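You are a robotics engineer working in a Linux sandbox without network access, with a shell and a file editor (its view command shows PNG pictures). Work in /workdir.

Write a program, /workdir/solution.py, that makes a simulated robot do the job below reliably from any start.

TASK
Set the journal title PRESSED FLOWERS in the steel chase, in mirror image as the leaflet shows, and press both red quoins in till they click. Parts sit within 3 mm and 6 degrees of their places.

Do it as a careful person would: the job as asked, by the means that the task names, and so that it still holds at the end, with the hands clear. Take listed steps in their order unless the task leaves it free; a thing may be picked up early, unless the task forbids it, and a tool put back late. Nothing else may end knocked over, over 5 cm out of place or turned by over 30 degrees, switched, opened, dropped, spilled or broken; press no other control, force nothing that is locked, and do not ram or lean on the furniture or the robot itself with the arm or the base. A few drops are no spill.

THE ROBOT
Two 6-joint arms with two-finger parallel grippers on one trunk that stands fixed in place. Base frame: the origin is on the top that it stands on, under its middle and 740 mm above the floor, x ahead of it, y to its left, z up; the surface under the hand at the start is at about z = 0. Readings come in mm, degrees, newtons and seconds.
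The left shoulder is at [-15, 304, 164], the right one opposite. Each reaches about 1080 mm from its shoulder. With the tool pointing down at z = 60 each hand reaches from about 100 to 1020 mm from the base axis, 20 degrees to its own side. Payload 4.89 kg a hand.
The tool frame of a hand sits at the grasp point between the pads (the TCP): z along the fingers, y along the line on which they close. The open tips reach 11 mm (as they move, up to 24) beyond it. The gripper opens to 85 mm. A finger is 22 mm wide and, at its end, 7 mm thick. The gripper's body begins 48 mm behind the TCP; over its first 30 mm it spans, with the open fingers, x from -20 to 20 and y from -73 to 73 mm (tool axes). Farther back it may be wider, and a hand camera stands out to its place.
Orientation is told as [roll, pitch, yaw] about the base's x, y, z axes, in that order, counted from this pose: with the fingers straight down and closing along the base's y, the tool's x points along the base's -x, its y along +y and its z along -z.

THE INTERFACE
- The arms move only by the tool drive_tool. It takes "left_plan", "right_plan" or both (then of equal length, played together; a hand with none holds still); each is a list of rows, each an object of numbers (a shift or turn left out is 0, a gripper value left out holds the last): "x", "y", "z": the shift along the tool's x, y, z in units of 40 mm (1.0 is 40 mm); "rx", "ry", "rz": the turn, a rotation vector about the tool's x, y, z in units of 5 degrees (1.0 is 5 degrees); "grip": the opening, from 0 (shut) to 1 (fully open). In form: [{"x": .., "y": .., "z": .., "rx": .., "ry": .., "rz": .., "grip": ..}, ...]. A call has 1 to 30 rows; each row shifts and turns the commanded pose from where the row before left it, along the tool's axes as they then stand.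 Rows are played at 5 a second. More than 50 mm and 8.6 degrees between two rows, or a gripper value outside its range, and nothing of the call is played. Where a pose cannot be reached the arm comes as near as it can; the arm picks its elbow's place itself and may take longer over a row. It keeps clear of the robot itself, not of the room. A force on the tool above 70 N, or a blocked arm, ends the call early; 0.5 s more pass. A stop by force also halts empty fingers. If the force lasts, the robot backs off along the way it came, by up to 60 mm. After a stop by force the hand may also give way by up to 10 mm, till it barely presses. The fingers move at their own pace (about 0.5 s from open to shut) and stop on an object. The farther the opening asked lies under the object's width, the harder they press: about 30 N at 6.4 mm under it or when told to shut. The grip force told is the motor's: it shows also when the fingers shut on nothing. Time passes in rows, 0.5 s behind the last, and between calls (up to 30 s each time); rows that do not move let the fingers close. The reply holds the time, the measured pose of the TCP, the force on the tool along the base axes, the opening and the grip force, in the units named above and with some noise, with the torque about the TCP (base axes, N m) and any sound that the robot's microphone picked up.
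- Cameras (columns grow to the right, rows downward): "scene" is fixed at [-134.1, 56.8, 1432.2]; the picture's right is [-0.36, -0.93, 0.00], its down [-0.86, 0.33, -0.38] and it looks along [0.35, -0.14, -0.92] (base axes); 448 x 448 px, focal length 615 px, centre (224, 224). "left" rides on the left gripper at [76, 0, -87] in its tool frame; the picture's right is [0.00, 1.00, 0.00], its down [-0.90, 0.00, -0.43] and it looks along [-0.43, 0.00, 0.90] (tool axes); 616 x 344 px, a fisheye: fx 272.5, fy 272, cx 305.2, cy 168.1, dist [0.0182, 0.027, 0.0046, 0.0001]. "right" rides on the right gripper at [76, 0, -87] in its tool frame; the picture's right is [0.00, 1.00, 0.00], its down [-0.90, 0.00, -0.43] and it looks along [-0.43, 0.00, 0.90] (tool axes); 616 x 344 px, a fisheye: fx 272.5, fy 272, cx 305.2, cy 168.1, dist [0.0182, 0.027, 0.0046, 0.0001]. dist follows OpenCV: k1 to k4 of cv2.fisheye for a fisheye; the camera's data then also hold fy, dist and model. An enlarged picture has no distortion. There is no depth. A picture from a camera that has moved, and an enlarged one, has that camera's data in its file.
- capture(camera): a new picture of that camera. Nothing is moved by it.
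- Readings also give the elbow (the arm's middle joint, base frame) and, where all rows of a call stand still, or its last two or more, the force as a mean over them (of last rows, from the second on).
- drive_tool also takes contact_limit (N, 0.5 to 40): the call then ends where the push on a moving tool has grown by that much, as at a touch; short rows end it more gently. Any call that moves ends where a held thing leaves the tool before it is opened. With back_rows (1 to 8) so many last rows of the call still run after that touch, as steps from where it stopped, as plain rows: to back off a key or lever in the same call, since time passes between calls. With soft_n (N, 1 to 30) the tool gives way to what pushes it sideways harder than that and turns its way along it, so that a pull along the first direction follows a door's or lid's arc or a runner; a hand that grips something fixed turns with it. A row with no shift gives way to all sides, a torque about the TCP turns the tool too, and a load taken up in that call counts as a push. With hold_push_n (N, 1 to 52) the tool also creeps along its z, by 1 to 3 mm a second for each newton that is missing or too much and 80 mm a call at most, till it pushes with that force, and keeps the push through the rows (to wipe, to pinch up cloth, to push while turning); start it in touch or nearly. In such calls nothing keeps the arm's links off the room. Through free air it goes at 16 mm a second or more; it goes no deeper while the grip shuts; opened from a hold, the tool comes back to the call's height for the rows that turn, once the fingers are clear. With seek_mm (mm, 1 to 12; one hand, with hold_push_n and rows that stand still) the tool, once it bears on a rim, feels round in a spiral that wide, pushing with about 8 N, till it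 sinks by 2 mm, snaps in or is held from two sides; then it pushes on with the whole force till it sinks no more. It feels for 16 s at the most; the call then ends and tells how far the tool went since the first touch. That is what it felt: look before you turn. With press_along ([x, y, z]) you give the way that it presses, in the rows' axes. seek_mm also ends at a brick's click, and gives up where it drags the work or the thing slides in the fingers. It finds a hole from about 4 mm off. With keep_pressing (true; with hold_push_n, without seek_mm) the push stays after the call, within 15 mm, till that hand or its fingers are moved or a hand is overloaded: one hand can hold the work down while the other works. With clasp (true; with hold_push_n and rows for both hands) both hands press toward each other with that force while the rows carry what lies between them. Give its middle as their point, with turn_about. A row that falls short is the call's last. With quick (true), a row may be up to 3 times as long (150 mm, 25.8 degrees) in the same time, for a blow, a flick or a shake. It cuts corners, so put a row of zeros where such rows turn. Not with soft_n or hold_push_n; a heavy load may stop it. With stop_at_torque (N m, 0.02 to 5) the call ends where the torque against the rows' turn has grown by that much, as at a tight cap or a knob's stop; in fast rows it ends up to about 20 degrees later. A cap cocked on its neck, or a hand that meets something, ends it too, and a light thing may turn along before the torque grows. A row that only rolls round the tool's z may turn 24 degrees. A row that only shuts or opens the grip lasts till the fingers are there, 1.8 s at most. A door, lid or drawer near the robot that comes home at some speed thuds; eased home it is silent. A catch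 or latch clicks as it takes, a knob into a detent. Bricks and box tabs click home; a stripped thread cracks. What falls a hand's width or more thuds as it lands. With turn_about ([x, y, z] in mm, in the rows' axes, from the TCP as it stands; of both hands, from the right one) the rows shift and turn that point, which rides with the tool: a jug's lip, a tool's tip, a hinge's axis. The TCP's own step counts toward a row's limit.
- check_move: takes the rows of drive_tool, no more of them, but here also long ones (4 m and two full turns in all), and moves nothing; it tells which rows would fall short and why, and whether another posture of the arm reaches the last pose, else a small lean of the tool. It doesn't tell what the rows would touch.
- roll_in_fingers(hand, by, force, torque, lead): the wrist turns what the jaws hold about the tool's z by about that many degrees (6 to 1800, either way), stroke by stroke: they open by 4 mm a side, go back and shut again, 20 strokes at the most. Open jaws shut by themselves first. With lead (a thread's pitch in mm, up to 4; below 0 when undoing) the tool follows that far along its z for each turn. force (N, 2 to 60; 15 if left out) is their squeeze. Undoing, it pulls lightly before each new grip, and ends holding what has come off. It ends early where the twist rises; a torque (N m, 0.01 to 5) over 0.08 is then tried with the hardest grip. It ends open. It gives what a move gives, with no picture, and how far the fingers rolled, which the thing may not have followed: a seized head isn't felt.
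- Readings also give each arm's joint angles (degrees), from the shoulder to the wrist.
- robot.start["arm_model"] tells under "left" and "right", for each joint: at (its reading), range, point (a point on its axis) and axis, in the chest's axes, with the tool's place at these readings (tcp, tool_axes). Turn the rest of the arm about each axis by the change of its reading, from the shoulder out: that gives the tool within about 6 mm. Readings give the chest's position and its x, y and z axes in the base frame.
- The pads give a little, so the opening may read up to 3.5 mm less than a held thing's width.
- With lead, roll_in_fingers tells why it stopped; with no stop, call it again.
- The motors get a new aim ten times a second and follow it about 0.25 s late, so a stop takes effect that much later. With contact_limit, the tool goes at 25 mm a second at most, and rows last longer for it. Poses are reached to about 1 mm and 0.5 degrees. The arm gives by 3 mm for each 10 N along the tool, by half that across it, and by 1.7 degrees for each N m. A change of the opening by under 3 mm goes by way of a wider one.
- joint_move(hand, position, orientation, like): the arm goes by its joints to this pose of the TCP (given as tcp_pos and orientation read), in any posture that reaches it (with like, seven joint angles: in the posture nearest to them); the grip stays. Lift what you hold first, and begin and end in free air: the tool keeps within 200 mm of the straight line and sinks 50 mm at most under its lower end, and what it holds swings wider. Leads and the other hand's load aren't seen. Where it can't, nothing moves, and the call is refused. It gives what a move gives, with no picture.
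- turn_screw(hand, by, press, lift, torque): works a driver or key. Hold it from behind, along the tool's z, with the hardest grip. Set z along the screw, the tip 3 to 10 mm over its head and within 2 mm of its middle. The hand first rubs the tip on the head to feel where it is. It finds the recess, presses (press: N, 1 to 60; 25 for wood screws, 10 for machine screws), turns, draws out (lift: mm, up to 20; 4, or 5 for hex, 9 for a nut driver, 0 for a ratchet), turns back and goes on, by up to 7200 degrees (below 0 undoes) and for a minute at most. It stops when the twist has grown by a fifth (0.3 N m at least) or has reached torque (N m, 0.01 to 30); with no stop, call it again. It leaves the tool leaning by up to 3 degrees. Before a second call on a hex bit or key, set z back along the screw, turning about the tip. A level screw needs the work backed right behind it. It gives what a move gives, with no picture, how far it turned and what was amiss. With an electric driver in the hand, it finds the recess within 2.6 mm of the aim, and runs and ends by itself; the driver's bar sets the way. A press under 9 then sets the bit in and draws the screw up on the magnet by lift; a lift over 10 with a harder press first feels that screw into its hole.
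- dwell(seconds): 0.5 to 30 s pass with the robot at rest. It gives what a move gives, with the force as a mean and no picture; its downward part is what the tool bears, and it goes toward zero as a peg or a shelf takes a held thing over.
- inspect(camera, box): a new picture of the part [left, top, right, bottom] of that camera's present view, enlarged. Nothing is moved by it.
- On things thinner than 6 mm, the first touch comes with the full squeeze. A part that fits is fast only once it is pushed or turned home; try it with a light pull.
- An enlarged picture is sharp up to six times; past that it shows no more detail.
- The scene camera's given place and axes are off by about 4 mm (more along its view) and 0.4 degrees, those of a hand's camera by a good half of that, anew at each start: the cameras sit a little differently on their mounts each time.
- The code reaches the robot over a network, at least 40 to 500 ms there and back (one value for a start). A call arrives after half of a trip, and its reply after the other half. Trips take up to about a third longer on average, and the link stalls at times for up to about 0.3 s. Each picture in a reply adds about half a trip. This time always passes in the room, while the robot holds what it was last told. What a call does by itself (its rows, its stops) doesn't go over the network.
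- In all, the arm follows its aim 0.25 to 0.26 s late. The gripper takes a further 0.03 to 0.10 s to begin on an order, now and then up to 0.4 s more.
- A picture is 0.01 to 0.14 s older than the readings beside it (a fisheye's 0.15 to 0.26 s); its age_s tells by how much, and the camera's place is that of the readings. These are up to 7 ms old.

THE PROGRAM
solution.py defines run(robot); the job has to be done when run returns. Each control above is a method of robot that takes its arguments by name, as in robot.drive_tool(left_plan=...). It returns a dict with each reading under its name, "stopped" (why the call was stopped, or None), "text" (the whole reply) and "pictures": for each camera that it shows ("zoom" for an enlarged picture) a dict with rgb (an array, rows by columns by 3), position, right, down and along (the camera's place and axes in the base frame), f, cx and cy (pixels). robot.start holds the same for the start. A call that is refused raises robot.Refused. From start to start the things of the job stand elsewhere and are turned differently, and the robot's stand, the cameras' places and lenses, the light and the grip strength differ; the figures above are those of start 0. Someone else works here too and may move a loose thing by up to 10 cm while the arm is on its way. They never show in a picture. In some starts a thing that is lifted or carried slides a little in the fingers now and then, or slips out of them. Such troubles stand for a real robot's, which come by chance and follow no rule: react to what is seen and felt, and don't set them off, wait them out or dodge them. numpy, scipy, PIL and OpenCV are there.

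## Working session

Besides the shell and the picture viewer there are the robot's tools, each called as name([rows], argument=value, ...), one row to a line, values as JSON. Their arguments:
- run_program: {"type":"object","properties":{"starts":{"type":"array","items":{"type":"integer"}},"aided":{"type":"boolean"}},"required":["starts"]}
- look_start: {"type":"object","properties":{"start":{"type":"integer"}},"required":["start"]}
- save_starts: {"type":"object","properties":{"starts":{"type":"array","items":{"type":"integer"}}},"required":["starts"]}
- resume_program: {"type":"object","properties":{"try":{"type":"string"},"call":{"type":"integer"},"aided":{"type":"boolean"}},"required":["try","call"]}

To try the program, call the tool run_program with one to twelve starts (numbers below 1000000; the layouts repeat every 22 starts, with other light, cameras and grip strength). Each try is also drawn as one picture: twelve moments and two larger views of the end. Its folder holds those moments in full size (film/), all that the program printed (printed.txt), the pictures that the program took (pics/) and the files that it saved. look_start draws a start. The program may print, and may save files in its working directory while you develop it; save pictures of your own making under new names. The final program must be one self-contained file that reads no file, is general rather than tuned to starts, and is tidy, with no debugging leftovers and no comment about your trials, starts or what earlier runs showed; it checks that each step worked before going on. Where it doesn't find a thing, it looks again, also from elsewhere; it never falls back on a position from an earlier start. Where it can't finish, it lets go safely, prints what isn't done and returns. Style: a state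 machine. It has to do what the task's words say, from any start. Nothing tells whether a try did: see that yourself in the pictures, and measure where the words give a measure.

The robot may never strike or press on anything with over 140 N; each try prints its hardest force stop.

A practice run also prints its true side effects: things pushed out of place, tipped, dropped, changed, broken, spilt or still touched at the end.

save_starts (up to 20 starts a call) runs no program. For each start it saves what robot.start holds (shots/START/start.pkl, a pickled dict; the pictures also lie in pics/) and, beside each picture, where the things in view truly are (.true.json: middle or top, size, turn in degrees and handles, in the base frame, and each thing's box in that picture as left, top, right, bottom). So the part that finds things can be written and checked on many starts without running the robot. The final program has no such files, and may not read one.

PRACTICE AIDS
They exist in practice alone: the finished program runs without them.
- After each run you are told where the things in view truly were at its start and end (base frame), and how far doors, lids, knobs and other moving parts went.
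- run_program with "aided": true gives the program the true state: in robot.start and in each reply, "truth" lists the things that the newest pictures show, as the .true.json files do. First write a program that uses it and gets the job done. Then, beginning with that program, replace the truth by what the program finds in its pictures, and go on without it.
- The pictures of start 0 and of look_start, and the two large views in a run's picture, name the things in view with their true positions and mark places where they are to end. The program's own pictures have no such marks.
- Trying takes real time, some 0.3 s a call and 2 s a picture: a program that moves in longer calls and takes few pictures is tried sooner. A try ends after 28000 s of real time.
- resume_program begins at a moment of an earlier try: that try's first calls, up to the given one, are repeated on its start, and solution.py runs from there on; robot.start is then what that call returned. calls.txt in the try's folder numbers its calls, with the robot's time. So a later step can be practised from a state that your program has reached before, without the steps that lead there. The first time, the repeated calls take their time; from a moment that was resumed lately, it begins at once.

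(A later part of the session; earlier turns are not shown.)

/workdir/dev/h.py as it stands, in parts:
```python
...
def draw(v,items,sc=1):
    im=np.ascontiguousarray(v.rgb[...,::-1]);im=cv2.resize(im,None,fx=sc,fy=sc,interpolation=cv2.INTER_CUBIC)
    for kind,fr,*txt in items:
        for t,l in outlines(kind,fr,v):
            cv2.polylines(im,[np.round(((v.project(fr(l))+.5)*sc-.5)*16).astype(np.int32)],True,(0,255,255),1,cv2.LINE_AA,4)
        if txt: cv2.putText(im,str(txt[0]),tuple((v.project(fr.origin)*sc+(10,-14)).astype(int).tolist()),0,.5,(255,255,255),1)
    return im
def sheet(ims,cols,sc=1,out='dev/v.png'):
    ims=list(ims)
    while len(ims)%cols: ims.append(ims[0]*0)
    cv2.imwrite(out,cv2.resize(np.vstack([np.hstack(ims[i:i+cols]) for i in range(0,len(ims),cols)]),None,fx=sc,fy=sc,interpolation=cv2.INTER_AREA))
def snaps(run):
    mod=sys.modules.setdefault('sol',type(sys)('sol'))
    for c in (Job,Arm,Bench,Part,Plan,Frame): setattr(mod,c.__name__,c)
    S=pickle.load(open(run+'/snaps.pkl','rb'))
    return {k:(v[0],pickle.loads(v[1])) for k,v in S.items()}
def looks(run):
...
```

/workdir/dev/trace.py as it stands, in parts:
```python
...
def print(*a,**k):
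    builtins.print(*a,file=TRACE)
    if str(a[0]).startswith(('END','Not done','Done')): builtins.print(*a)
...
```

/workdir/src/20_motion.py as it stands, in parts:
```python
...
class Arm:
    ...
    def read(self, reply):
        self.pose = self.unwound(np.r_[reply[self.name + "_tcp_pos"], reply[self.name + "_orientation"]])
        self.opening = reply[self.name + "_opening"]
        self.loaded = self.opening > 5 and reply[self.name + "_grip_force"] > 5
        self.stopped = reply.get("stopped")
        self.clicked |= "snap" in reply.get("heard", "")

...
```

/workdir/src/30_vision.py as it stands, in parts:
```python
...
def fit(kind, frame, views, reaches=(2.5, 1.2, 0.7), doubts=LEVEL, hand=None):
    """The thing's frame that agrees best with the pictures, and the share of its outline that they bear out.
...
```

run_program(starts=[1,2,4,5,6,9,10,11,13,14,15,16])

```text
start 1: the program ran to its end; ended at 841 s after 602 calls; force stops 0; side effects: none; picture: runs/023_start1/film.png
truly, at the start (base frame, mm): steel chase middle [266.0, -41.0, 7.0], turned -7.0 degrees; letter p block middle [69.0, 272.0, 12.0], turned 76.0 degrees; letter r block middle [115.0, -302.0, 12.0], turned -169.0 degrees; letter e block middle [430.0, 275.0, 12.0], turned -29.0 degrees; letter s block middle [409.0, -95.0, 12.0], turned 82.0 degrees; letter s block middle [155.0, -181.0, 12.0], turned -176.0 degrees; letter e block middle [176.0, 100.0, 12.0], turned -8.0 degrees; letter d block middle [362.0, 123.0, 12.0], turned 14.0 degrees; wide spacer block middle [364.0, -142.0, 10.0], turned 68.0 degrees; letter f block middle [217.0, 111.0, 12.0], turned -61.0 degrees; letter l block middle [383.0, 392.0, 12.0], turned 45.0 degrees; letter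 o block middle [233.0, 236.0, 18.0], turned 144.0 degrees; letter w block middle [213.0, -397.0, 12.0], turned 127.0 degrees; letter e block middle [276.0, 170.0, 18.0], turned -146.0 degrees; letter r block middle [413.0, 23.0, 12.0], turned 122.0 degrees; letter s block middle [100.0, -251.0, 12.0], turned -82.0 degrees
truly, at the end (base frame, mm): steel chase middle [264.0, -40.0, 7.0], turned -7.0 degrees; letter p block middle [334.0, -24.0, 16.0], turned -7.0 degrees; letter r block middle [237.0, -62.0, 16.0], turned -7.0 degrees; letter e block middle [252.0, -13.0, 16.0], turned -7.0 degrees; letter s block middle [284.0, -17.0, 16.0], turned -7.0 degrees; letter s block middle [268.0, -15.0, 16.0], turned -7.0 degrees; letter e block middle [300.0, -19.0, 16.0], turned -7.0 degrees; letter d block middle [234.0, -11.0, 16.0], turned -7.0 degrees; wide spacer block middle [216.0, -9.0, 14.0], turned 173.0 degrees; letter f block middle [329.0, -73.0, 16.0], turned -7.0 degrees; letter l block middle [313.0, -71.0, 16.0], turned -7.0 degrees; letter o block middle [296.0, -69.0, 16.0], turned 173.0 degrees; letter w block middle [275.0, -67.0, 16.0], turned -7.0 degrees; letter e block middle [255.0, -64.0, 16.0], turned -7.0 degrees; letter r block middle [317.0, -21.0, 16.0], turned -7.0 degrees; letter s block middle [220.0, -59.0, 16.0], turned -7.0 degrees
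Done. 
END filled 18 real 1460s

start 2: the program ran to its end; ended at 803 s after 600 calls; force stops 0; side effects: none; picture: runs/023_start2/film.png
truly, at the start (base frame, mm): steel chase middle [337.0, -5.0, 7.0], turned 91.0 degrees; letter p block middle [123.0, -14.0, 12.0], turned 116.0 degrees; letter r block middle [351.0, -131.0, 12.0], turned -108.0 degrees; letter e block middle [134.0, 176.0, 12.0], turned 142.0 degrees; letter s block middle [509.0, -243.0, 12.0], turned -73.0 degrees; letter s block middle [459.0, -294.0, 12.0], turned 55.0 degrees; letter e block middle [223.0, 280.0, 18.0], turned 137.0 degrees; letter d block middle [433.0, -101.0, 12.0], turned 45.0 degrees; wide spacer block middle [190.0, 89.0, 10.0], turned 71.0 degrees; letter f block middle [437.0, -21.0, 12.0], turned 59.0 degrees; letter l block middle [188.0, -31.0, 12.0], turned 114.0 degrees; letter o block middle [441.0, 247.0, 12.0], turned -168.0 degrees; letter w block middle [348.0, -426.0, 12.0], turned -77.0 degrees; letter e block middle [452.0, 356.0, 12.0], turned 93.0 degrees; letter r block middle [331.0, 233.0, 18.0], turned 97.0 degrees; letter s block middle [363.0, -297.0, 18.0], turned 20.0 degrees
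truly, at the end (base frame, mm): steel chase middle [334.0, -6.0, 7.0], turned 92.0 degrees; letter p block middle [307.0, 61.0, 16.0], turned 92.0 degrees; letter r block middle [308.0, 44.0, 16.0], turned 92.0 degrees; letter e block middle [309.0, -22.0, 16.0], turned 92.0 degrees; letter s block middle [360.0, -46.0, 16.0], turned 93.0 degrees; letter s block middle [308.0, 10.0, 16.0], turned 92.0 degrees; letter e block middle [359.0, -11.0, 16.0], turned 92.0 degrees; letter d block middle [310.0, -40.0, 16.0], turned 92.0 degrees; wide spacer block middle [310.0, -59.0, 14.0], turned 91.0 degrees; letter f block middle [357.0, 63.0, 16.0], turned 92.0 degrees; letter l block middle [358.0, 48.0, 16.0], turned 92.0 degrees; letter o block middle [358.0, 31.0, 16.0], turned -88.0 degrees; letter w block middle [358.0, 9.0, 16.0], turned 92.0 degrees; letter e block middle [308.0, 26.0, 16.0], turned 92.0 degrees; letter r block middle [359.0, -29.0, 16.0], turned 92.0 degrees; letter s block middle [309.0, -6.0, 16.0], turned 92.0 degrees
Done. 
END filled 18 real 1343s

start 4: the program ran to its end; ended at 857 s after 645 calls; force stops 0; side effects: none; picture: runs/023_start4/film.png
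truly, at the start (base frame, mm): steel chase middle [300.0, -90.0, 7.0], turned -90.0 degrees; letter p block middle [129.0, 214.0, 12.0], turned 127.0 degrees; letter r block middle [179.0, -218.0, 12.0], turned 42.0 degrees; letter e block middle [145.0, 42.0, 12.0], turned -169.0 degrees; letter s block middle [411.0, -130.0, 12.0], turned -171.0 degrees; letter s block middle [298.0, -280.0, 18.0], turned 62.0 degrees; letter e block middle [63.0, 234.0, 12.0], turned 113.0 degrees; letter d block middle [121.0, 124.0, 12.0], turned -101.0 degrees; wide spacer block middle [144.0, -17.0, 10.0], turned -145.0 degrees; letter f block middle [389.0, 19.0, 12.0], turned 123.0 degrees; letter l block middle [314.0, 126.0, 18.0], turned 72.0 degrees; letter o block middle [430.0, -75.0, 12.0], turned -33.0 degrees; letter w block middle [146.0, -280.0, 12.0], turned 0.0 degrees; letter e block middle [474.0, 195.0, 12.0], turned -106.0 degrees; letter r block middle [348.0, 300.0, 12.0], turned 92.0 degrees; letter s block middle [492.0, -485.0, 12.0], turned 83.0 degrees
truly, at the end (base frame, mm): steel chase middle [300.0, -90.0, 7.0], turned -90.0 degrees; letter p block middle [325.0, -157.0, 16.0], turned -90.0 degrees; letter r block middle [275.0, -66.0, 16.0], turned -90.0 degrees; letter e block middle [325.0, -123.0, 16.0], turned -90.0 degrees; letter s block middle [325.0, -106.0, 16.0], turned -90.0 degrees; letter s block middle [275.0, -49.0, 16.0], turned -90.0 degrees; letter e block middle [325.0, -74.0, 16.0], turned -90.0 degrees; letter d block middle [325.0, -56.0, 16.0], turned -90.0 degrees; wide spacer block middle [324.0, -37.0, 14.0], turned -90.0 degrees; letter f block middle [275.0, -158.0, 16.0], turned -90.0 degrees; letter l block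 middle [275.0, -143.0, 16.0], turned -90.0 degrees; letter o block middle [275.0, -126.0, 16.0], turned -90.0 degrees; letter w block middle [275.0, -104.0, 16.0], turned -90.0 degrees; letter e block middle [275.0, -84.0, 16.0], turned -90.0 degrees; letter r block middle [325.0, -140.0, 16.0], turned -90.0 degrees; letter s block middle [325.0, -90.0, 16.0], turned -90.0 degrees
Done. 
END filled 18 real 1512s

start 5: the program ran to its end; ended at 717 s after 557 calls; force stops 0; side effects: none; picture: runs/023_start5/film.png
truly, at the start (base frame, mm): steel chase middle [195.0, -128.0, 7.0], turned 101.0 degrees; letter p block middle [445.0, -188.0, 12.0], turned -123.0 degrees; letter r block middle [525.0, -375.0, 12.0], turned -125.0 degrees; letter e block middle [101.0, 202.0, 12.0], turned -81.0 degrees; letter s block middle [254.0, -287.0, 18.0], turned -166.0 degrees; letter s block middle [73.0, -261.0, 12.0], turned 119.0 degrees; letter e block middle [265.0, 14.0, 12.0], turned -30.0 degrees; letter d block middle [386.0, 15.0, 12.0], turned 38.0 degrees; wide spacer block middle [390.0, -57.0, 10.0], turned 26.0 degrees; letter f block middle [373.0, -154.0, 12.0], turned 16.0 degrees; letter l block middle [347.0, 118.0, 18.0], turned -104.0 degrees; letter o block middle [321.0, 15.0, 12.0], turned -148.0 degrees; letter w block middle [317.0, -203.0, 12.0], turned -80.0 degrees; letter e block middle [198.0, 44.0, 12.0], turned -51.0 degrees; letter r block middle [446.0, 37.0, 12.0], turned -18.0 degrees; letter s block middle [443.0, -275.0, 12.0], turned 57.0 degrees
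truly, at the end (base frame, mm): steel chase middle [194.0, -129.0, 7.0], turned 101.0 degrees; letter p block middle [157.0, -67.0, 16.0], turned 101.0 degrees; letter r block middle [160.0, -85.0, 16.0], turned 101.0 degrees; letter e block middle [220.0, -131.0, 16.0], turned 101.0 degrees; letter s block middle [226.0, -165.0, 16.0], turned 101.0 degrees; letter s block middle [169.0, -133.0, 16.0], turned 101.0 degrees; letter e block middle [163.0, -102.0, 16.0], turned 101.0 degrees; letter d block middle [176.0, -167.0, 16.0], turned 101.0 degrees; wide spacer block middle [180.0, -185.0, 14.0], turned 102.0 degrees; letter f block middle [206.0, -57.0, 16.0], turned 101.0 degrees; letter l block middle [208.0, -72.0, 16.0], turned 101.0 degrees; letter o block middle [212.0, -89.0, 16.0], turned -79.0 degrees; letter w block middle [216.0, -111.0, 16.0], turned 101.0 degrees; letter e block middle [173.0, -149.0, 16.0], turned 101.0 degrees; letter r block middle [223.0, -148.0, 16.0], turned 101.0 degrees; letter s block middle [167.0, -118.0, 16.0], turned 101.0 degrees
Done. 
END filled 18 real 1263s

start 6: the program ran to its end; ended at 260 s after 219 calls; force stops 0; side effects: none; picture: runs/023_start6/film.png
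truly, at the start (base frame, mm): steel chase middle [194.0, 19.0, 7.0], turned -99.0 degrees; letter p block middle [328.0, 80.0, 12.0], turned 173.0 degrees; letter r block middle [215.0, -331.0, 18.0], turned -19.0 degrees; letter e block middle [374.0, 109.0, 12.0], turned 68.0 degrees; letter s block middle [368.0, -20.0, 12.0], turned 21.0 degrees; letter s block middle [284.0, -350.0, 18.0], turned 163.0 degrees; letter e block middle [425.0, 101.0, 12.0], turned 166.0 degrees; letter d block middle [325.0, 29.0, 12.0], turned 163.0 degrees; wide spacer block middle [513.0, -299.0, 10.0], turned -54.0 degrees; letter f block middle [445.0, 157.0, 12.0], turned -98.0 degrees; letter l block middle [306.0, 399.0, 12.0], turned 84.0 degrees; letter o block middle [385.0, 389.0, 12.0], turned 165.0 degrees; letter w block middle [309.0, -62.0, 12.0], turned 135.0 degrees; letter e block middle [216.0, 197.0, 18.0], turned -29.0 degrees; letter r block middle [406.0, 27.0, 12.0], turned -52.0 degrees; letter s block middle [430.0, -41.0, 12.0], turned -155.0 degrees
truly, at the end (base frame, mm): steel chase middle [141.0, 3.0, 7.0], turned -95.0 degrees; letter p block middle [328.0, 80.0, 12.0], turned 173.0 degrees; letter r block middle [215.0, -331.0, 18.0], turned -19.0 degrees; letter e block middle [374.0, 109.0, 12.0], turned 68.0 degrees; letter s block middle [368.0, -20.0, 12.0], turned 21.0 degrees; letter s block middle [284.0, -350.0, 18.0], turned 163.0 degrees; letter e block middle [425.0, 101.0, 12.0], turned 166.0 degrees; letter d block middle [325.0, 29.0, 12.0], turned 163.0 degrees; wide spacer block middle [513.0, -299.0, 10.0], turned -54.0 degrees; letter f block middle [445.0, 157.0, 12.0], turned -98.0 degrees; letter l block middle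 [306.0, 399.0, 12.0], turned 84.0 degrees; letter o block middle [385.0, 389.0, 12.0], turned 165.0 degrees; letter w block middle [309.0, -62.0, 12.0], turned 135.0 degrees; letter e block middle [216.0, 197.0, 18.0], turned -29.0 degrees; letter r block middle [406.0, 27.0, 12.0], turned -52.0 degrees; letter s block middle [430.0, -41.0, 12.0], turned -155.0 degrees
Not done (too many attempts to find the chase and the leaflet). Still to be set: P, R, E, S, S, E, D, wide spacer, F, L, O, W, E, R, S, narrow spacer, quoin, quoin
END filled 0 real 476s

start 9: the program ran to its end; ended at 840 s after 602 calls; force stops 0; side effects: none; picture: runs/023_start9/film.png
truly, at the start (base frame, mm): steel chase middle [327.0, -88.0, 7.0], turned -179.0 degrees; letter p block middle [366.0, 127.0, 12.0], turned -17.0 degrees; letter r block middle [274.0, -190.0, 18.0], turned -109.0 degrees; letter e block middle [162.0, 61.0, 12.0], turned -89.0 degrees; letter s block middle [183.0, -50.0, 12.0], turned 77.0 degrees; letter s block middle [230.0, -323.0, 18.0], turned -92.0 degrees; letter e block middle [176.0, 4.0, 12.0], turned 69.0 degrees; letter d block middle [322.0, 120.0, 12.0], turned 87.0 degrees; wide spacer block middle [120.0, -106.0, 10.0], turned 68.0 degrees; letter f block middle [218.0, 31.0, 12.0], turned 86.0 degrees; letter l block middle [132.0, 18.0, 12.0], turned 123.0 degrees; letter o block middle [276.0, 43.0, 12.0], turned 36.0 degrees; letter w block middle [298.0, -381.0, 12.0], turned -91.0 degrees; letter e block middle [112.0, 249.0, 12.0], turned 109.0 degrees; letter r block middle [465.0, 370.0, 12.0], turned 146.0 degrees; letter s block middle [205.0, -424.0, 12.0], turned -70.0 degrees
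truly, at the end (base frame, mm): steel chase middle [327.0, -88.0, 7.0], turned -179.0 degrees; letter p block middle [260.0, -114.0, 16.0], turned -179.0 degrees; letter r block middle [350.0, -63.0, 16.0], turned -179.0 degrees; letter e block middle [294.0, -113.0, 16.0], turned -179.0 degrees; letter s block middle [311.0, -113.0, 16.0], turned -179.0 degrees; letter s block middle [367.0, -63.0, 16.0], turned -180.0 degrees; letter e block middle [343.0, -112.0, 16.0], turned -179.0 degrees; letter d block middle [361.0, -113.0, 16.0], turned -180.0 degrees; wide spacer block middle [380.0, -113.0, 14.0], turned 0.0 degrees; letter f block middle [258.0, -64.0, 16.0], turned -179.0 degrees; letter l block middle [274.0, -63.0, 16.0], turned -179.0 degrees; letter o block middle [291.0, -63.0, 16.0], turned 1.0 degrees; letter w block middle [313.0, -63.0, 16.0], turned -179.0 degrees; letter e block middle [333.0, -63.0, 16.0], turned -179.0 degrees; letter r block middle [277.0, -114.0, 16.0], turned -179.0 degrees; letter s block middle [327.0, -113.0, 16.0], turned -179.0 degrees
Done. 
END filled 18 real 1494s

start 10: the program ran to its end; ended at 1436 s after 789 calls; force stops 0; side effects: none; picture: runs/023_start10/film.png
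truly, at the start (base frame, mm): steel chase middle [259.0, 46.0, 7.0], turned -91.0 degrees; letter p block middle [42.0, 220.0, 12.0], turned -98.0 degrees; letter r block middle [149.0, -37.0, 12.0], turned -61.0 degrees; letter e block middle [147.0, 174.0, 12.0], turned 44.0 degrees; letter s block middle [285.0, -372.0, 12.0], turned 115.0 degrees; letter s block middle [394.0, -77.0, 12.0], turned -157.0 degrees; letter e block middle [387.0, 213.0, 12.0], turned -25.0 degrees; letter d block middle [366.0, -3.0, 12.0], turned -176.0 degrees; wide spacer block middle [269.0, -83.0, 10.0], turned 27.0 degrees; letter f block middle [49.0, 160.0, 12.0], turned -152.0 degrees; letter l block middle [315.0, 279.0, 18.0], turned 97.0 degrees; letter o block middle [394.0, 370.0, 12.0], turned 1.0 degrees; letter w block middle [233.0, -215.0, 18.0], turned 145.0 degrees; letter e block middle [301.0, 376.0, 18.0], turned -90.0 degrees; letter r block middle [89.0, 87.0, 12.0], turned -73.0 degrees; letter s block middle [324.0, -133.0, 18.0], turned 170.0 degrees
truly, at the end (base frame, mm): steel chase middle [257.0, 45.0, 7.0], turned -90.0 degrees; letter p block middle [282.0, -23.0, 16.0], turned -90.0 degrees; letter r block middle [282.0, -6.0, 16.0], turned -90.0 degrees; letter e block middle [282.0, 11.0, 16.0], turned -90.0 degrees; letter s block middle [285.0, -372.0, 12.0], turned 115.0 degrees; letter s block middle [282.0, 44.0, 16.0], turned -90.0 degrees; letter e block middle [282.0, 60.0, 16.0], turned -90.0 degrees; letter d block middle [282.0, 78.0, 16.0], turned -91.0 degrees; wide spacer block middle [283.0, 97.0, 14.0], turned 89.0 degrees; letter f block middle [232.0, -24.0, 16.0], turned -90.0 degrees; letter l block middle [232.0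, -8.0, 16.0], turned -90.0 degrees; letter o block middle [231.0, 9.0, 16.0], turned 90.0 degrees; letter w block middle [232.0, 31.0, 16.0], turned -90.0 degrees; letter e block middle [232.0, 51.0, 16.0], turned -90.0 degrees; letter r block middle [229.0, 81.0, 20.0], turned -88.0 degrees; letter s block middle [282.0, 28.0, 16.0], turned -90.0 degrees
Not done (too many attempts to find a way to the R). Still to be set: R, S, narrow spacer, quoin, quoin
END filled 13 real 2097s

start 11: the program ran to its end; ended at 839 s after 616 calls; force stops 0; side effects: none; picture: runs/023_start11/film.png
truly, at the start (base frame, mm): steel chase middle [300.0, 10.0, 7.0], turned -90.0 degrees; letter p block middle [441.0, 98.0, 12.0], turned -150.0 degrees; letter r block middle [431.0, -204.0, 12.0], turned -27.0 degrees; letter e block middle [406.0, -78.0, 12.0], turned 140.0 degrees; letter s block middle [320.0, -152.0, 12.0], turned 95.0 degrees; letter s block middle [351.0, -412.0, 12.0], turned 130.0 degrees; letter e block middle [225.0, 291.0, 18.0], turned 88.0 degrees; letter d block middle [445.0, 156.0, 12.0], turned -175.0 degrees; wide spacer block middle [237.0, -131.0, 10.0], turned 176.0 degrees; letter f block middle [407.0, 30.0, 12.0], turned -45.0 degrees; letter l block middle [207.0, 72.0, 12.0], turned -10.0 degrees; letter o block middle [374.0, 133.0, 12.0], turned 47.0 degrees; letter w block middle [257.0, -222.0, 18.0], turned -60.0 degrees; letter e block middle [442.0, 232.0, 12.0], turned 152.0 degrees; letter r block middle [151.0, 22.0, 12.0], turned 72.0 degrees; letter s block middle [448.0, -268.0, 12.0], turned -125.0 degrees
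truly, at the end (base frame, mm): steel chase middle [298.0, 7.0, 7.0], turned -91.0 degrees; letter p block middle [322.0, -61.0, 16.0], turned -91.0 degrees; letter r block middle [322.0, -43.0, 16.0], turned -91.0 degrees; letter e block middle [323.0, -26.0, 16.0], turned -91.0 degrees; letter s block middle [323.0, 6.0, 16.0], turned -91.0 degrees; letter s block middle [273.0, 48.0, 16.0], turned -91.0 degrees; letter e block middle [272.0, 13.0, 16.0], turned -91.0 degrees; letter d block middle [323.0, 40.0, 16.0], turned -91.0 degrees; wide spacer block middle [323.0, 59.0, 14.0], turned 89.0 degrees; letter f block middle [272.0, -61.0, 16.0], turned -91.0 degrees; letter l block middle [272.0, -46.0, 16.0], turned -91.0 degrees; letter o block middle [272.0, -29.0, 16.0], turned 89.0 degrees; letter w block middle [273.0, -7.0, 16.0], turned -91.0 degrees; letter e block middle [322.0, 22.0, 16.0], turned -91.0 degrees; letter r block middle [273.0, 31.0, 16.0], turned -91.0 degrees; letter s block middle [322.0, -10.0, 16.0], turned -91.0 degrees
Done. 
END filled 18 real 1427s

start 13: the program ran to its end; ended at 374 s after 240 calls; force stops 0; side effects: none; picture: runs/023_start13/film.png
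truly, at the start (base frame, mm): steel chase middle [301.0, -88.0, 7.0], turned 96.0 degrees; letter p block middle [432.0, 192.0, 12.0], turned 35.0 degrees; letter r block middle [226.0, -366.0, 18.0], turned -41.0 degrees; letter e block middle [279.0, 294.0, 12.0], turned 95.0 degrees; letter s block middle [317.0, -499.0, 12.0], turned 0.0 degrees; letter s block middle [365.0, -352.0, 18.0], turned -150.0 degrees; letter e block middle [100.0, 65.0, 12.0], turned -60.0 degrees; letter d block middle [190.0, 12.0, 12.0], turned -66.0 degrees; wide spacer block middle [198.0, -35.0, 10.0], turned -161.0 degrees; letter f block middle [296.0, 67.0, 18.0], turned -1.0 degrees; letter l block middle [227.0, 70.0, 18.0], turned -107.0 degrees; letter w block middle [261.0, -421.0, 18.0], turned -5.0 degrees; letter e block middle [356.0, 307.0, 12.0], turned 8.0 degrees; letter r block middle [294.0, 219.0, 18.0], turned -43.0 degrees; letter s block middle [443.0, -383.0, 12.0], turned -27.0 degrees; narrow spacer block middle [160.0, -212.0, 10.0], turned -142.0 degrees
truly, at the end (base frame, mm): steel chase middle [301.0, -88.0, 7.0], turned 96.0 degrees; letter p block middle [432.0, 192.0, 12.0], turned 35.0 degrees; letter r block middle [226.0, -366.0, 18.0], turned -41.0 degrees; letter e block middle [279.0, 294.0, 12.0], turned 95.0 degrees; letter s block middle [317.0, -499.0, 12.0], turned 0.0 degrees; letter s block middle [365.0, -352.0, 18.0], turned -150.0 degrees; letter e block middle [100.0, 65.0, 12.0], turned -60.0 degrees; letter d block middle [190.0, 12.0, 12.0], turned -66.0 degrees; wide spacer block middle [198.0, -35.0, 10.0], turned -161.0 degrees; letter f block middle [296.0, 67.0, 18.0], turned -1.0 degrees; letter l block middle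 [227.0, 70.0, 18.0], turned -107.0 degrees; letter w block middle [261.0, -421.0, 18.0], turned -5.0 degrees; letter e block middle [356.0, 307.0, 12.0], turned 8.0 degrees; letter r block middle [294.0, 219.0, 18.0], turned -43.0 degrees; letter s block middle [443.0, -383.0, 12.0], turned -27.0 degrees; narrow spacer block middle [160.0, -212.0, 10.0], turned -142.0 degrees
Not done (too many attempts to find the chase and the leaflet). Still to be set: P, R, E, S, S, E, D, wide spacer, F, L, O, W, E, R, S, narrow spacer, quoin, quoin
END filled 0 real 535s

start 14: the program ran to its end; ended at 795 s after 595 calls; force stops 0; side effects: none; picture: runs/023_start14/film.png
truly, at the start (base frame, mm): steel chase middle [264.0, 63.0, 7.0], turned -89.0 degrees; letter p block middle [420.0, 363.0, 12.0], turned -95.0 degrees; letter r block middle [435.0, -285.0, 12.0], turned 111.0 degrees; letter e block middle [356.0, 118.0, 12.0], turned -70.0 degrees; letter s block middle [133.0, -37.0, 12.0], turned 171.0 degrees; letter s block middle [100.0, -150.0, 12.0], turned -105.0 degrees; letter e block middle [210.0, 245.0, 18.0], turned -173.0 degrees; letter d block middle [208.0, 187.0, 12.0], turned 3.0 degrees; wide spacer block middle [367.0, -17.0, 10.0], turned -57.0 degrees; letter f block middle [390.0, 173.0, 12.0], turned -150.0 degrees; letter l block middle [142.0, 125.0, 12.0], turned 116.0 degrees; letter o block middle [287.0, 366.0, 18.0], turned 180.0 degrees; letter w block middle [386.0, 74.0, 12.0], turned -51.0 degrees; letter e block middle [176.0, -21.0, 12.0], turned -13.0 degrees; letter r block middle [332.0, 264.0, 18.0], turned 31.0 degrees; letter s block middle [224.0, -142.0, 18.0], turned -173.0 degrees
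truly, at the end (base frame, mm): steel chase middle [264.0, 64.0, 7.0], turned -89.0 degrees; letter p block middle [290.0, -4.0, 16.0], turned -89.0 degrees; letter r block middle [290.0, 14.0, 16.0], turned -89.0 degrees; letter e block middle [289.0, 80.0, 16.0], turned -89.0 degrees; letter s block middle [238.0, 103.0, 16.0], turned -89.0 degrees; letter s block middle [289.0, 47.0, 16.0], turned -89.0 degrees; letter e block middle [239.0, 69.0, 16.0], turned -89.0 degrees; letter d block middle [288.0, 98.0, 16.0], turned -89.0 degrees; wide spacer block middle [288.0, 116.0, 14.0], turned -88.0 degrees; letter f block middle [240.0, -5.0, 16.0], turned -89.0 degrees; letter l block middle [240.0, 10.0, 16.0], turned -89.0 degrees; letter o block middle [240.0, 27.0, 16.0], turned -89.0 degrees; letter w block middle [239.0, 49.0, 16.0], turned -89.0 degrees; letter e block middle [289.0, 31.0, 16.0], turned -89.0 degrees; letter r block middle [238.0, 86.0, 16.0], turned -89.0 degrees; letter s block middle [289.0, 64.0, 16.0], turned -89.0 degrees
Done. 
END filled 18 real 1449s

start 15: the program ran to its end; ended at 962 s after 692 calls; force stops 0; side effects: none; picture: runs/023_start15/film.png
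truly, at the start (base frame, mm): steel chase middle [329.0, 77.0, 7.0], turned -78.0 degrees; letter p block middle [299.0, 223.0, 12.0], turned 109.0 degrees; letter r block middle [170.0, -41.0, 12.0], turned -52.0 degrees; letter e block middle [269.0, 321.0, 18.0], turned 17.0 degrees; letter s block middle [114.0, 208.0, 12.0], turned -155.0 degrees; letter s block middle [221.0, -219.0, 18.0], turned -140.0 degrees; letter e block middle [219.0, 44.0, 12.0], turned 160.0 degrees; letter d block middle [189.0, 189.0, 12.0], turned -155.0 degrees; wide spacer block middle [449.0, 69.0, 10.0], turned 26.0 degrees; letter f block middle [282.0, 277.0, 18.0], turned 154.0 degrees; letter l block middle [379.0, 277.0, 18.0], turned -48.0 degrees; letter o block middle [413.0, 463.0, 12.0], turned 172.0 degrees; letter w block middle [92.0, -140.0, 12.0], turned -169.0 degrees; letter e block middle [69.0, 259.0, 12.0], turned 84.0 degrees; letter r block middle [435.0, 175.0, 12.0], turned 173.0 degrees; letter s block middle [265.0, -128.0, 18.0], turned -38.0 degrees
truly, at the end (base frame, mm): steel chase middle [329.0, 78.0, 7.0], turned -78.0 degrees; letter p block middle [367.0, 17.0, 16.0], turned -78.0 degrees; letter r block middle [364.0, 34.0, 16.0], turned -78.0 degrees; letter e block middle [303.0, 79.0, 16.0], turned -78.0 degrees; letter s block middle [296.0, 113.0, 16.0], turned -78.0 degrees; letter s block middle [353.0, 82.0, 16.0], turned -78.0 degrees; letter e block middle [360.0, 51.0, 16.0], turned -78.0 degrees; letter d block middle [346.0, 116.0, 16.0], turned -78.0 degrees; wide spacer block middle [342.0, 135.0, 14.0], turned 101.0 degrees; letter f block middle [318.0, 6.0, 16.0], turned -78.0 degrees; letter l block middle [315.0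, 21.0, 16.0], turned -78.0 degrees; letter o block middle [311.0, 38.0, 16.0], turned 102.0 degrees; letter w block middle [307.0, 59.0, 16.0], turned -78.0 degrees; letter e block middle [350.0, 98.0, 16.0], turned -78.0 degrees; letter r block middle [300.0, 96.0, 16.0], turned -78.0 degrees; letter s block middle [356.0, 67.0, 16.0], turned -78.0 degrees
Done. 
END filled 18 real 1657s

start 16: the program did not end by itself; ended at 1769 s after 265 calls; force stops 0; side effects: none; picture: runs/023_start16/film.png
truly, at the start (base frame, mm): steel chase middle [199.0, 13.0, 7.0], turned 126.0 degrees; letter p block middle [395.0, 160.0, 12.0], turned -109.0 degrees; letter r block middle [74.0, -204.0, 12.0], turned 17.0 degrees; letter e block middle [313.0, 169.0, 12.0], turned -75.0 degrees; letter s block middle [335.0, 120.0, 12.0], turned 74.0 degrees; letter s block middle [292.0, -404.0, 12.0], turned -129.0 degrees; letter e block middle [117.0, 181.0, 12.0], turned 79.0 degrees; letter d block middle [365.0, 32.0, 12.0], turned 58.0 degrees; wide spacer block middle [351.0, -72.0, 10.0], turned 77.0 degrees; letter f block middle [425.0, -39.0, 12.0], turned -161.0 degrees; letter l block middle [403.0, 334.0, 18.0], turned -32.0 degrees; letter o block middle [181.0, 163.0, 12.0], turned 108.0 degrees; letter w block middle [234.0, -167.0, 18.0], turned 80.0 degrees; letter e block middle [427.0, 13.0, 12.0], turned 119.0 degrees; letter r block middle [438.0, 146.0, 12.0], turned 165.0 degrees; letter s block middle [434.0, 76.0, 12.0], turned 172.0 degrees
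truly, at the end (base frame, mm): steel chase middle [199.0, 13.0, 7.0], turned 126.0 degrees; letter p block middle [395.0, 160.0, 12.0], turned -109.0 degrees; letter r block middle [74.0, -204.0, 12.0], turned 17.0 degrees; letter e block middle [313.0, 169.0, 12.0], turned -75.0 degrees; letter s block middle [335.0, 120.0, 12.0], turned 74.0 degrees; letter s block middle [292.0, -404.0, 12.0], turned -129.0 degrees; letter e block middle [117.0, 181.0, 12.0], turned 79.0 degrees; letter d block middle [365.0, 32.0, 12.0], turned 58.0 degrees; wide spacer block middle [351.0, -72.0, 10.0], turned 77.0 degrees; letter f block middle [425.0, -39.0, 12.0], turned -161.0 degrees; letter l block middle [403.0, 334.0, 18.0], turned -32.0 degrees; letter o block middle [181.0, 163.0, 12.0], turned 108.0 degrees; letter w block middle [234.0, -167.0, 18.0], turned 80.0 degrees; letter e block middle [427.0, 13.0, 12.0], turned 119.0 degrees; letter r block middle [438.0, 146.0, 12.0], turned 165.0 degrees; letter s block middle [434.0, 76.0, 12.0], turned 172.0 degrees
```

```bash
cd /workdir; for s in 6 13 16; do echo == $s; cut -c1-150 runs/023_start$s/trace.txt | head -30; tail -5 runs/023_start$s/printed.txt | cut -c1-200; done; python3 dev/sum.py runs/023_start{1,2,4,5,9,10,11,14,15} | cut -c1-260
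```

```text
== 6
[0] #0 4s rise 
[0] #2 41s survey  cpu5
[0] #41 56s calibrate [194.12  18.85   0.  ] -99.17 
[0] #50 92s survey  cpu5
[0] #88 107s calibrate [141.36   3.14   0.  ] -94.56 
[0] #98 142s survey  cpu4
[0] #134 178s calibrate [141.53   3.34   0.  ] -94.59 
[0] #156 213s survey  cpu4
[0] #192 250s calibrate [141.44   3.18   0.  ] -94.63 
Not done (too many attempts to find the chase and the leaflet). Still to be set: P, R, E, S, S, E, D, wide spacer, F, L, O, W, E, R, S, narrow spacer,
END filled 0 real 476s
Not done (too many attempts to find the chase and the leaflet). Still to be set: P, R, E, S, S, E, D, wide spacer, F, L, O, W, E, R, S, narrow spacer, quoin, quoin
END filled 0 real 476s
== 13
[0] #0 3s rise 
[0] #2 52s survey  cpu5
[0] #40 94s calibrate [301.89 -88.07   0.  ] 96.46 
[0] #62 143s survey  cpu4
[0] #99 185s calibrate [301.7  -87.84   0.  ] 96.36 
[0] #121 231s survey  cpu5
[0] #156 273s calibrate [301.7  -87.76   0.  ] 96.38 
[0] #178 322s survey  cpu5
[0] #215 362s calibrate [301.71 -87.93   0.  ] 96.42 
Not done (too many attempts to find the chase and the leaflet). Still to be set: P, R, E, S, S, E, D, wide spacer, F, L, O, W, E, R, S, narrow spacer,
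END filled 0 real 535s
Not done (too many attempts to find the chase and the leaflet). Still to be set: P, R, E, S, S, E, D, wide spacer, F, L, O, W, E, R, S, narrow spacer, quoin, quoin
END filled 0 real 535s
== 16
[0] #0 4s rise 
[0] #2 46s survey  cpu5
[0] #38 87s calibrate [198.32  12.48   0.  ] 125.43 narr wide quoi E P S F R D E E L S quoi R B O S W T cpu23
[0] #60 87s choose  cpu804
[0] #60 124s examine P:1
[0] #63 124s choose  cpu691
[0] #63 159s search 
[0] #66 159s choose  cpu531
[0] #66 195s search 
[0] #69 195s choose  cpu530
[0] #69 231s search 
[0] #72 231s choose  cpu555
[0] #72 264s search 
[0] #75 264s choose  cpu564
[0] #75 296s search 
[0] #78 296s choose  cpu638
[0] #78 331s search 
[0] #82 331s choose  cpu540
[0] #82 364s search 
[0] #85 364s choose  cpu539
[0] #85 404s search 
[0] #94 404s choose  cpu567
[0] #94 439s search 
[0] #97 439s choose  cpu532
[0] #97 472s search 
[0] #100 472s choose  cpu599
[0] #100 504s search 
[0] #103 504s choose  cpu604
[0] #103 545s search 
[0] #109 545s choose  cpu700
== runs/023_start1
 [0] #0 RELAY SET
 [11] #325 RELAY SET
 [13] #386 choose search choose search choose search choose search choose search choose search choose search choose search choose search choose search choose search choose search choose search RELAY SET
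 [14] #472 RELAY SET
 [18] #597 choose review
 
  {'seek': 3}
  #569 stopped in row 8 (right hand): touch pos [191.5, -5.3, 40.8] F [-0.7, -1.5, 1.8] op 23.9 ['heard: snap'] ['heard']
  #593 stopped in row 9 (right hand): touch pos [184.9, -55.0, 40.1] F [1.2, -0.1, -0.5] op 23.9 ['heard: snap'] ['heard']
  Done.
  END filled 18 real 1460s
== runs/023_start2
 [0] #0 RELAY SET
 [12] #396 RELAY SET
 [14] #468 RELAY SET
 [18] #594 choose review
 
  {'seek': 3}
  #564 stopped in row 9 (right hand): touch pos [311.1, -82.5, 40.7] F [0.1, -1.2, -1.1] op 24.0 ['heard: snap'] ['heard']
  #590 stopped in row 9 (right hand): touch pos [360.8, -82.3, 39.9] F [-0.3, 1.0, -2.6] op 23.8 ['heard: snap'] ['heard']
  Done.
  END filled 18 real 1343s
== runs/023_start4
 [0] #0 RELAY SET
 [5] #205 choose approach search SET
 [9] #310 choose examine SET
 [11] #362 RELAY SET
 [12] #402 choose examine SET
 [13] #431 RELAY SET
 [15] #498 RELAY choose approach line_up pick carry aim divert carry put_down SET
 [18] #640 choose review
 
  {'seek': 1}
  #610 stopped in row 9 (right hand): touch pos [324.9, -15.5, 39.9] F [-0.9, 0.2, 0.4] op 23.9 ['heard: snap'] ['heard']
  #636 stopped in row 10 (right hand): touch pos [274.7, -15.0, 40.4] F [-0.6, 0.8, -0.7] op 24.3 ['heard: snap'] ['heard']
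  Done.
  END filled 18 real 1512s
== runs/023_start5
 [4] #155 RELAY SET
 [9] #295 choose examine SET
 [14] #416 choose approach line_up approach line_up pick carry aim lower close_up release verify
 [17] #494 RELAY SET
 [18] #551 choose review
 
  {}
  #490 stopped in row 8 (right hand): touch pos [184.8, -206.0, 40.1] F [0.4, -1.4, 0.6] op 23.8 ['heard: snap'] ['heard']
  #547 stopped in row 7 (right hand): touch pos [232.9, -198.3, 40.2] F [1.0, 0.3, 1.6] op 24.2 ['heard: snap'] ['heard']
  Done.
  END filled 18 real 1263s
== runs/023_start9
 [4] #145 RELAY SET
 [9] #282 RELAY SET
 [12] #361 RELAY SET
 [14] #419 RELAY SET
 [15] #457 RELAY SET
 [17] #537 RELAY choose examine SET
 [18] #597 choose review
 
  {'seek': 2}
  #533 stopped in row 9 (left hand): touch pos [402.0, -112.3, 40.0] F [-0.1, -0.4, -1.9] op 24.0 ['heard: snap'] ['heard']
  #593 stopped in row 9 (left hand): touch pos [401.9, -62.1, 39.8] F [1.3, -0.8, -2.4] op 24.1 ['heard: snap'] ['heard']
  Done.
  END filled 18 real 1494s
== runs/023_start10
 [13] #376 RELAY choose approach line_up pick carry lose search choose examine choose search choose examine choose search choose examine choose search choose examine choose search choose examine choose search choose examine choose search choose examine choose 
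 
  {'seek': 3}
  Not done (too many attempts to find a way to the R). Still to be set: R, S, narrow spacer, quoin, quoin
  END filled 13 real 2097s
== runs/023_start11
 [0] #0 SET line_up pick carry aim lower close_up release verify
 [8] #286 SET line_up pick carry aim lower close_up release verify
 [12] #410 RELAY SET
 [13] #458 RELAY SET
 [18] #610 choose review
 
  {'seek': 4}
  #580 stopped in row 9 (right hand): touch pos [324.0, 81.2, 40.8] F [-0.1, 0.1, -3.1] op 24.2 ['heard: snap'] ['heard']
  #606 stopped in row 9 (right hand): touch pos [273.8, 80.9, 40.1] F [-0.3, -0.1, 0.1] op 24.0 ['heard: snap'] ['heard']
  Done.
  END filled 18 real 1427s
== runs/023_start14
 [1] #82 choose approach search SET
 [11] #327 choose approach line_up pick carry lose search RELAY SET
 [12] #385 choose approach line_up approach line_up pick carry put_down SET
 [13] #430 RELAY SET
 [14] #469 RELAY SET
 [18] #589 choose review
 
  {'seek': 1}
  #339 stopped in row 6 (left hand): the held thing left the tool pos [238.7, 55.6, 79.3] F [-0.4, -0.7, 1.0] op 0.2
  #557 stopped in row 8 (left hand): touch pos [288.0, 141.0, 40.0] F [0.2, 0.2, 0.2] op 24.2 ['heard: snap'] ['heard']
  #585 stopped in row 10 (right hand): touch pos [237.4, 140.7, 39.4] F [-1.7, -1.6, -0.5] op 24.0 ['heard: snap'] ['heard']
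  Done.
  END filled 18 real 1449s
== runs/023_start15
 [5] #186 RELAY SET
 [7] #255 SET line_up pick carry aim lower close_up release verify
 [12] #401 RELAY SET
 [14] #464 RELAY SET
 [15] #513 choose approach line_up pick lose search choose approach line_up approach line_up pick carry put_down SET
 [17] #630 RELAY SET
 [18] #686 choose review
 
  {'seek': 4}
  #626 stopped in row 9 (left hand): touch pos [338.1, 156.7, 43.2] F [-0.4, -0.2, -0.1] op 24.4 ['heard: snap'] ['heard']
  #682 None pos [288.7, 147.9, 40.6] F [-2.7, -0.3, 9.0] op 24.1 ['heard: snap'] ['heard']
  Done.
  END filled 18 real 1657s
```

```bash
cd /workdir && cat > dev/t10.py <<'E'
exec(open('dev/h.py').read())
ims=[]
for run in ('023_start13','023_start6'):
    L=looks('runs/'+run);ch=snaps('runs/'+run);ch=ch[max(ch)][1].bench.chase
    C=[v for v in L if v.state=='calibrate']
    print(run,[(v.n,v.arm.name,round(fit('chase',ch,[v],(1.2,))[1],2)) for v in C])
    for v in C[-6:]: ims.append(draw(v,[('chase',ch,f'{v.n} {v.arm.name}')]))
sheet(ims,4,0.65)
E
python3 dev/t10.py
```

```text
023_start13 [(43, 'right', np.float64(0.72)), (46, 'right', np.float64(0.93)), (49, 'right', np.float64(0.89)), (56, 'left', np.float64(0.42)), (59, 'left', np.float64(0.41)), (62, 'left', np.float64(0.37)), (102, 'right', np.float64(0.72)), (105, 'right', np.float64(0.93)), (108, 'right', np.float64(0.84)), (115, 'left', np.float64(0.43)), (118, 'left', np.float64(0.4)), (121, 'left', np.float64(0.34)), (160, 'right', np.float64(0.77)), (163, 'right', np.float64(0.92)), (166, 'right', np.float64(0.9)), (172, 'left', np.float64(0.42)), (175, 'left', np.float64(0.39)), (178, 'left', np.float64(0.39)), (218, 'right', np.float64(0.85)), (221, 'right', np.float64(0.91)), (224, 'right', np.float64(0.82)), (230, 'left',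 np.float64(0.43)), (233, 'left', np.float64(0.39)), (236, 'left', np.float64(0.39))]
023_start6 [(44, 'right', np.float64(0.03)), (47, 'right', np.float64(0.88)), (50, 'right', np.float64(0.87)), (91, 'left', np.float64(0.25)), (95, 'left', np.float64(0.15)), (98, 'left', np.float64(0.42)), (137, 'right', np.float64(0.88)), (140, 'right', np.float64(0.9)), (143, 'right', np.float64(0.93)), (149, 'left', np.float64(0.31)), (153, 'left', np.float64(0.18)), (156, 'left', np.float64(0.29)), (195, 'right', np.float64(0.91)), (198, 'right', np.float64(0.92)), (201, 'right', np.float64(0.94)), (208, 'left', np.float64(0.27)), (212, 'left', np.float64(0.22)), (215, 'left', np.float64(0.44))]
```

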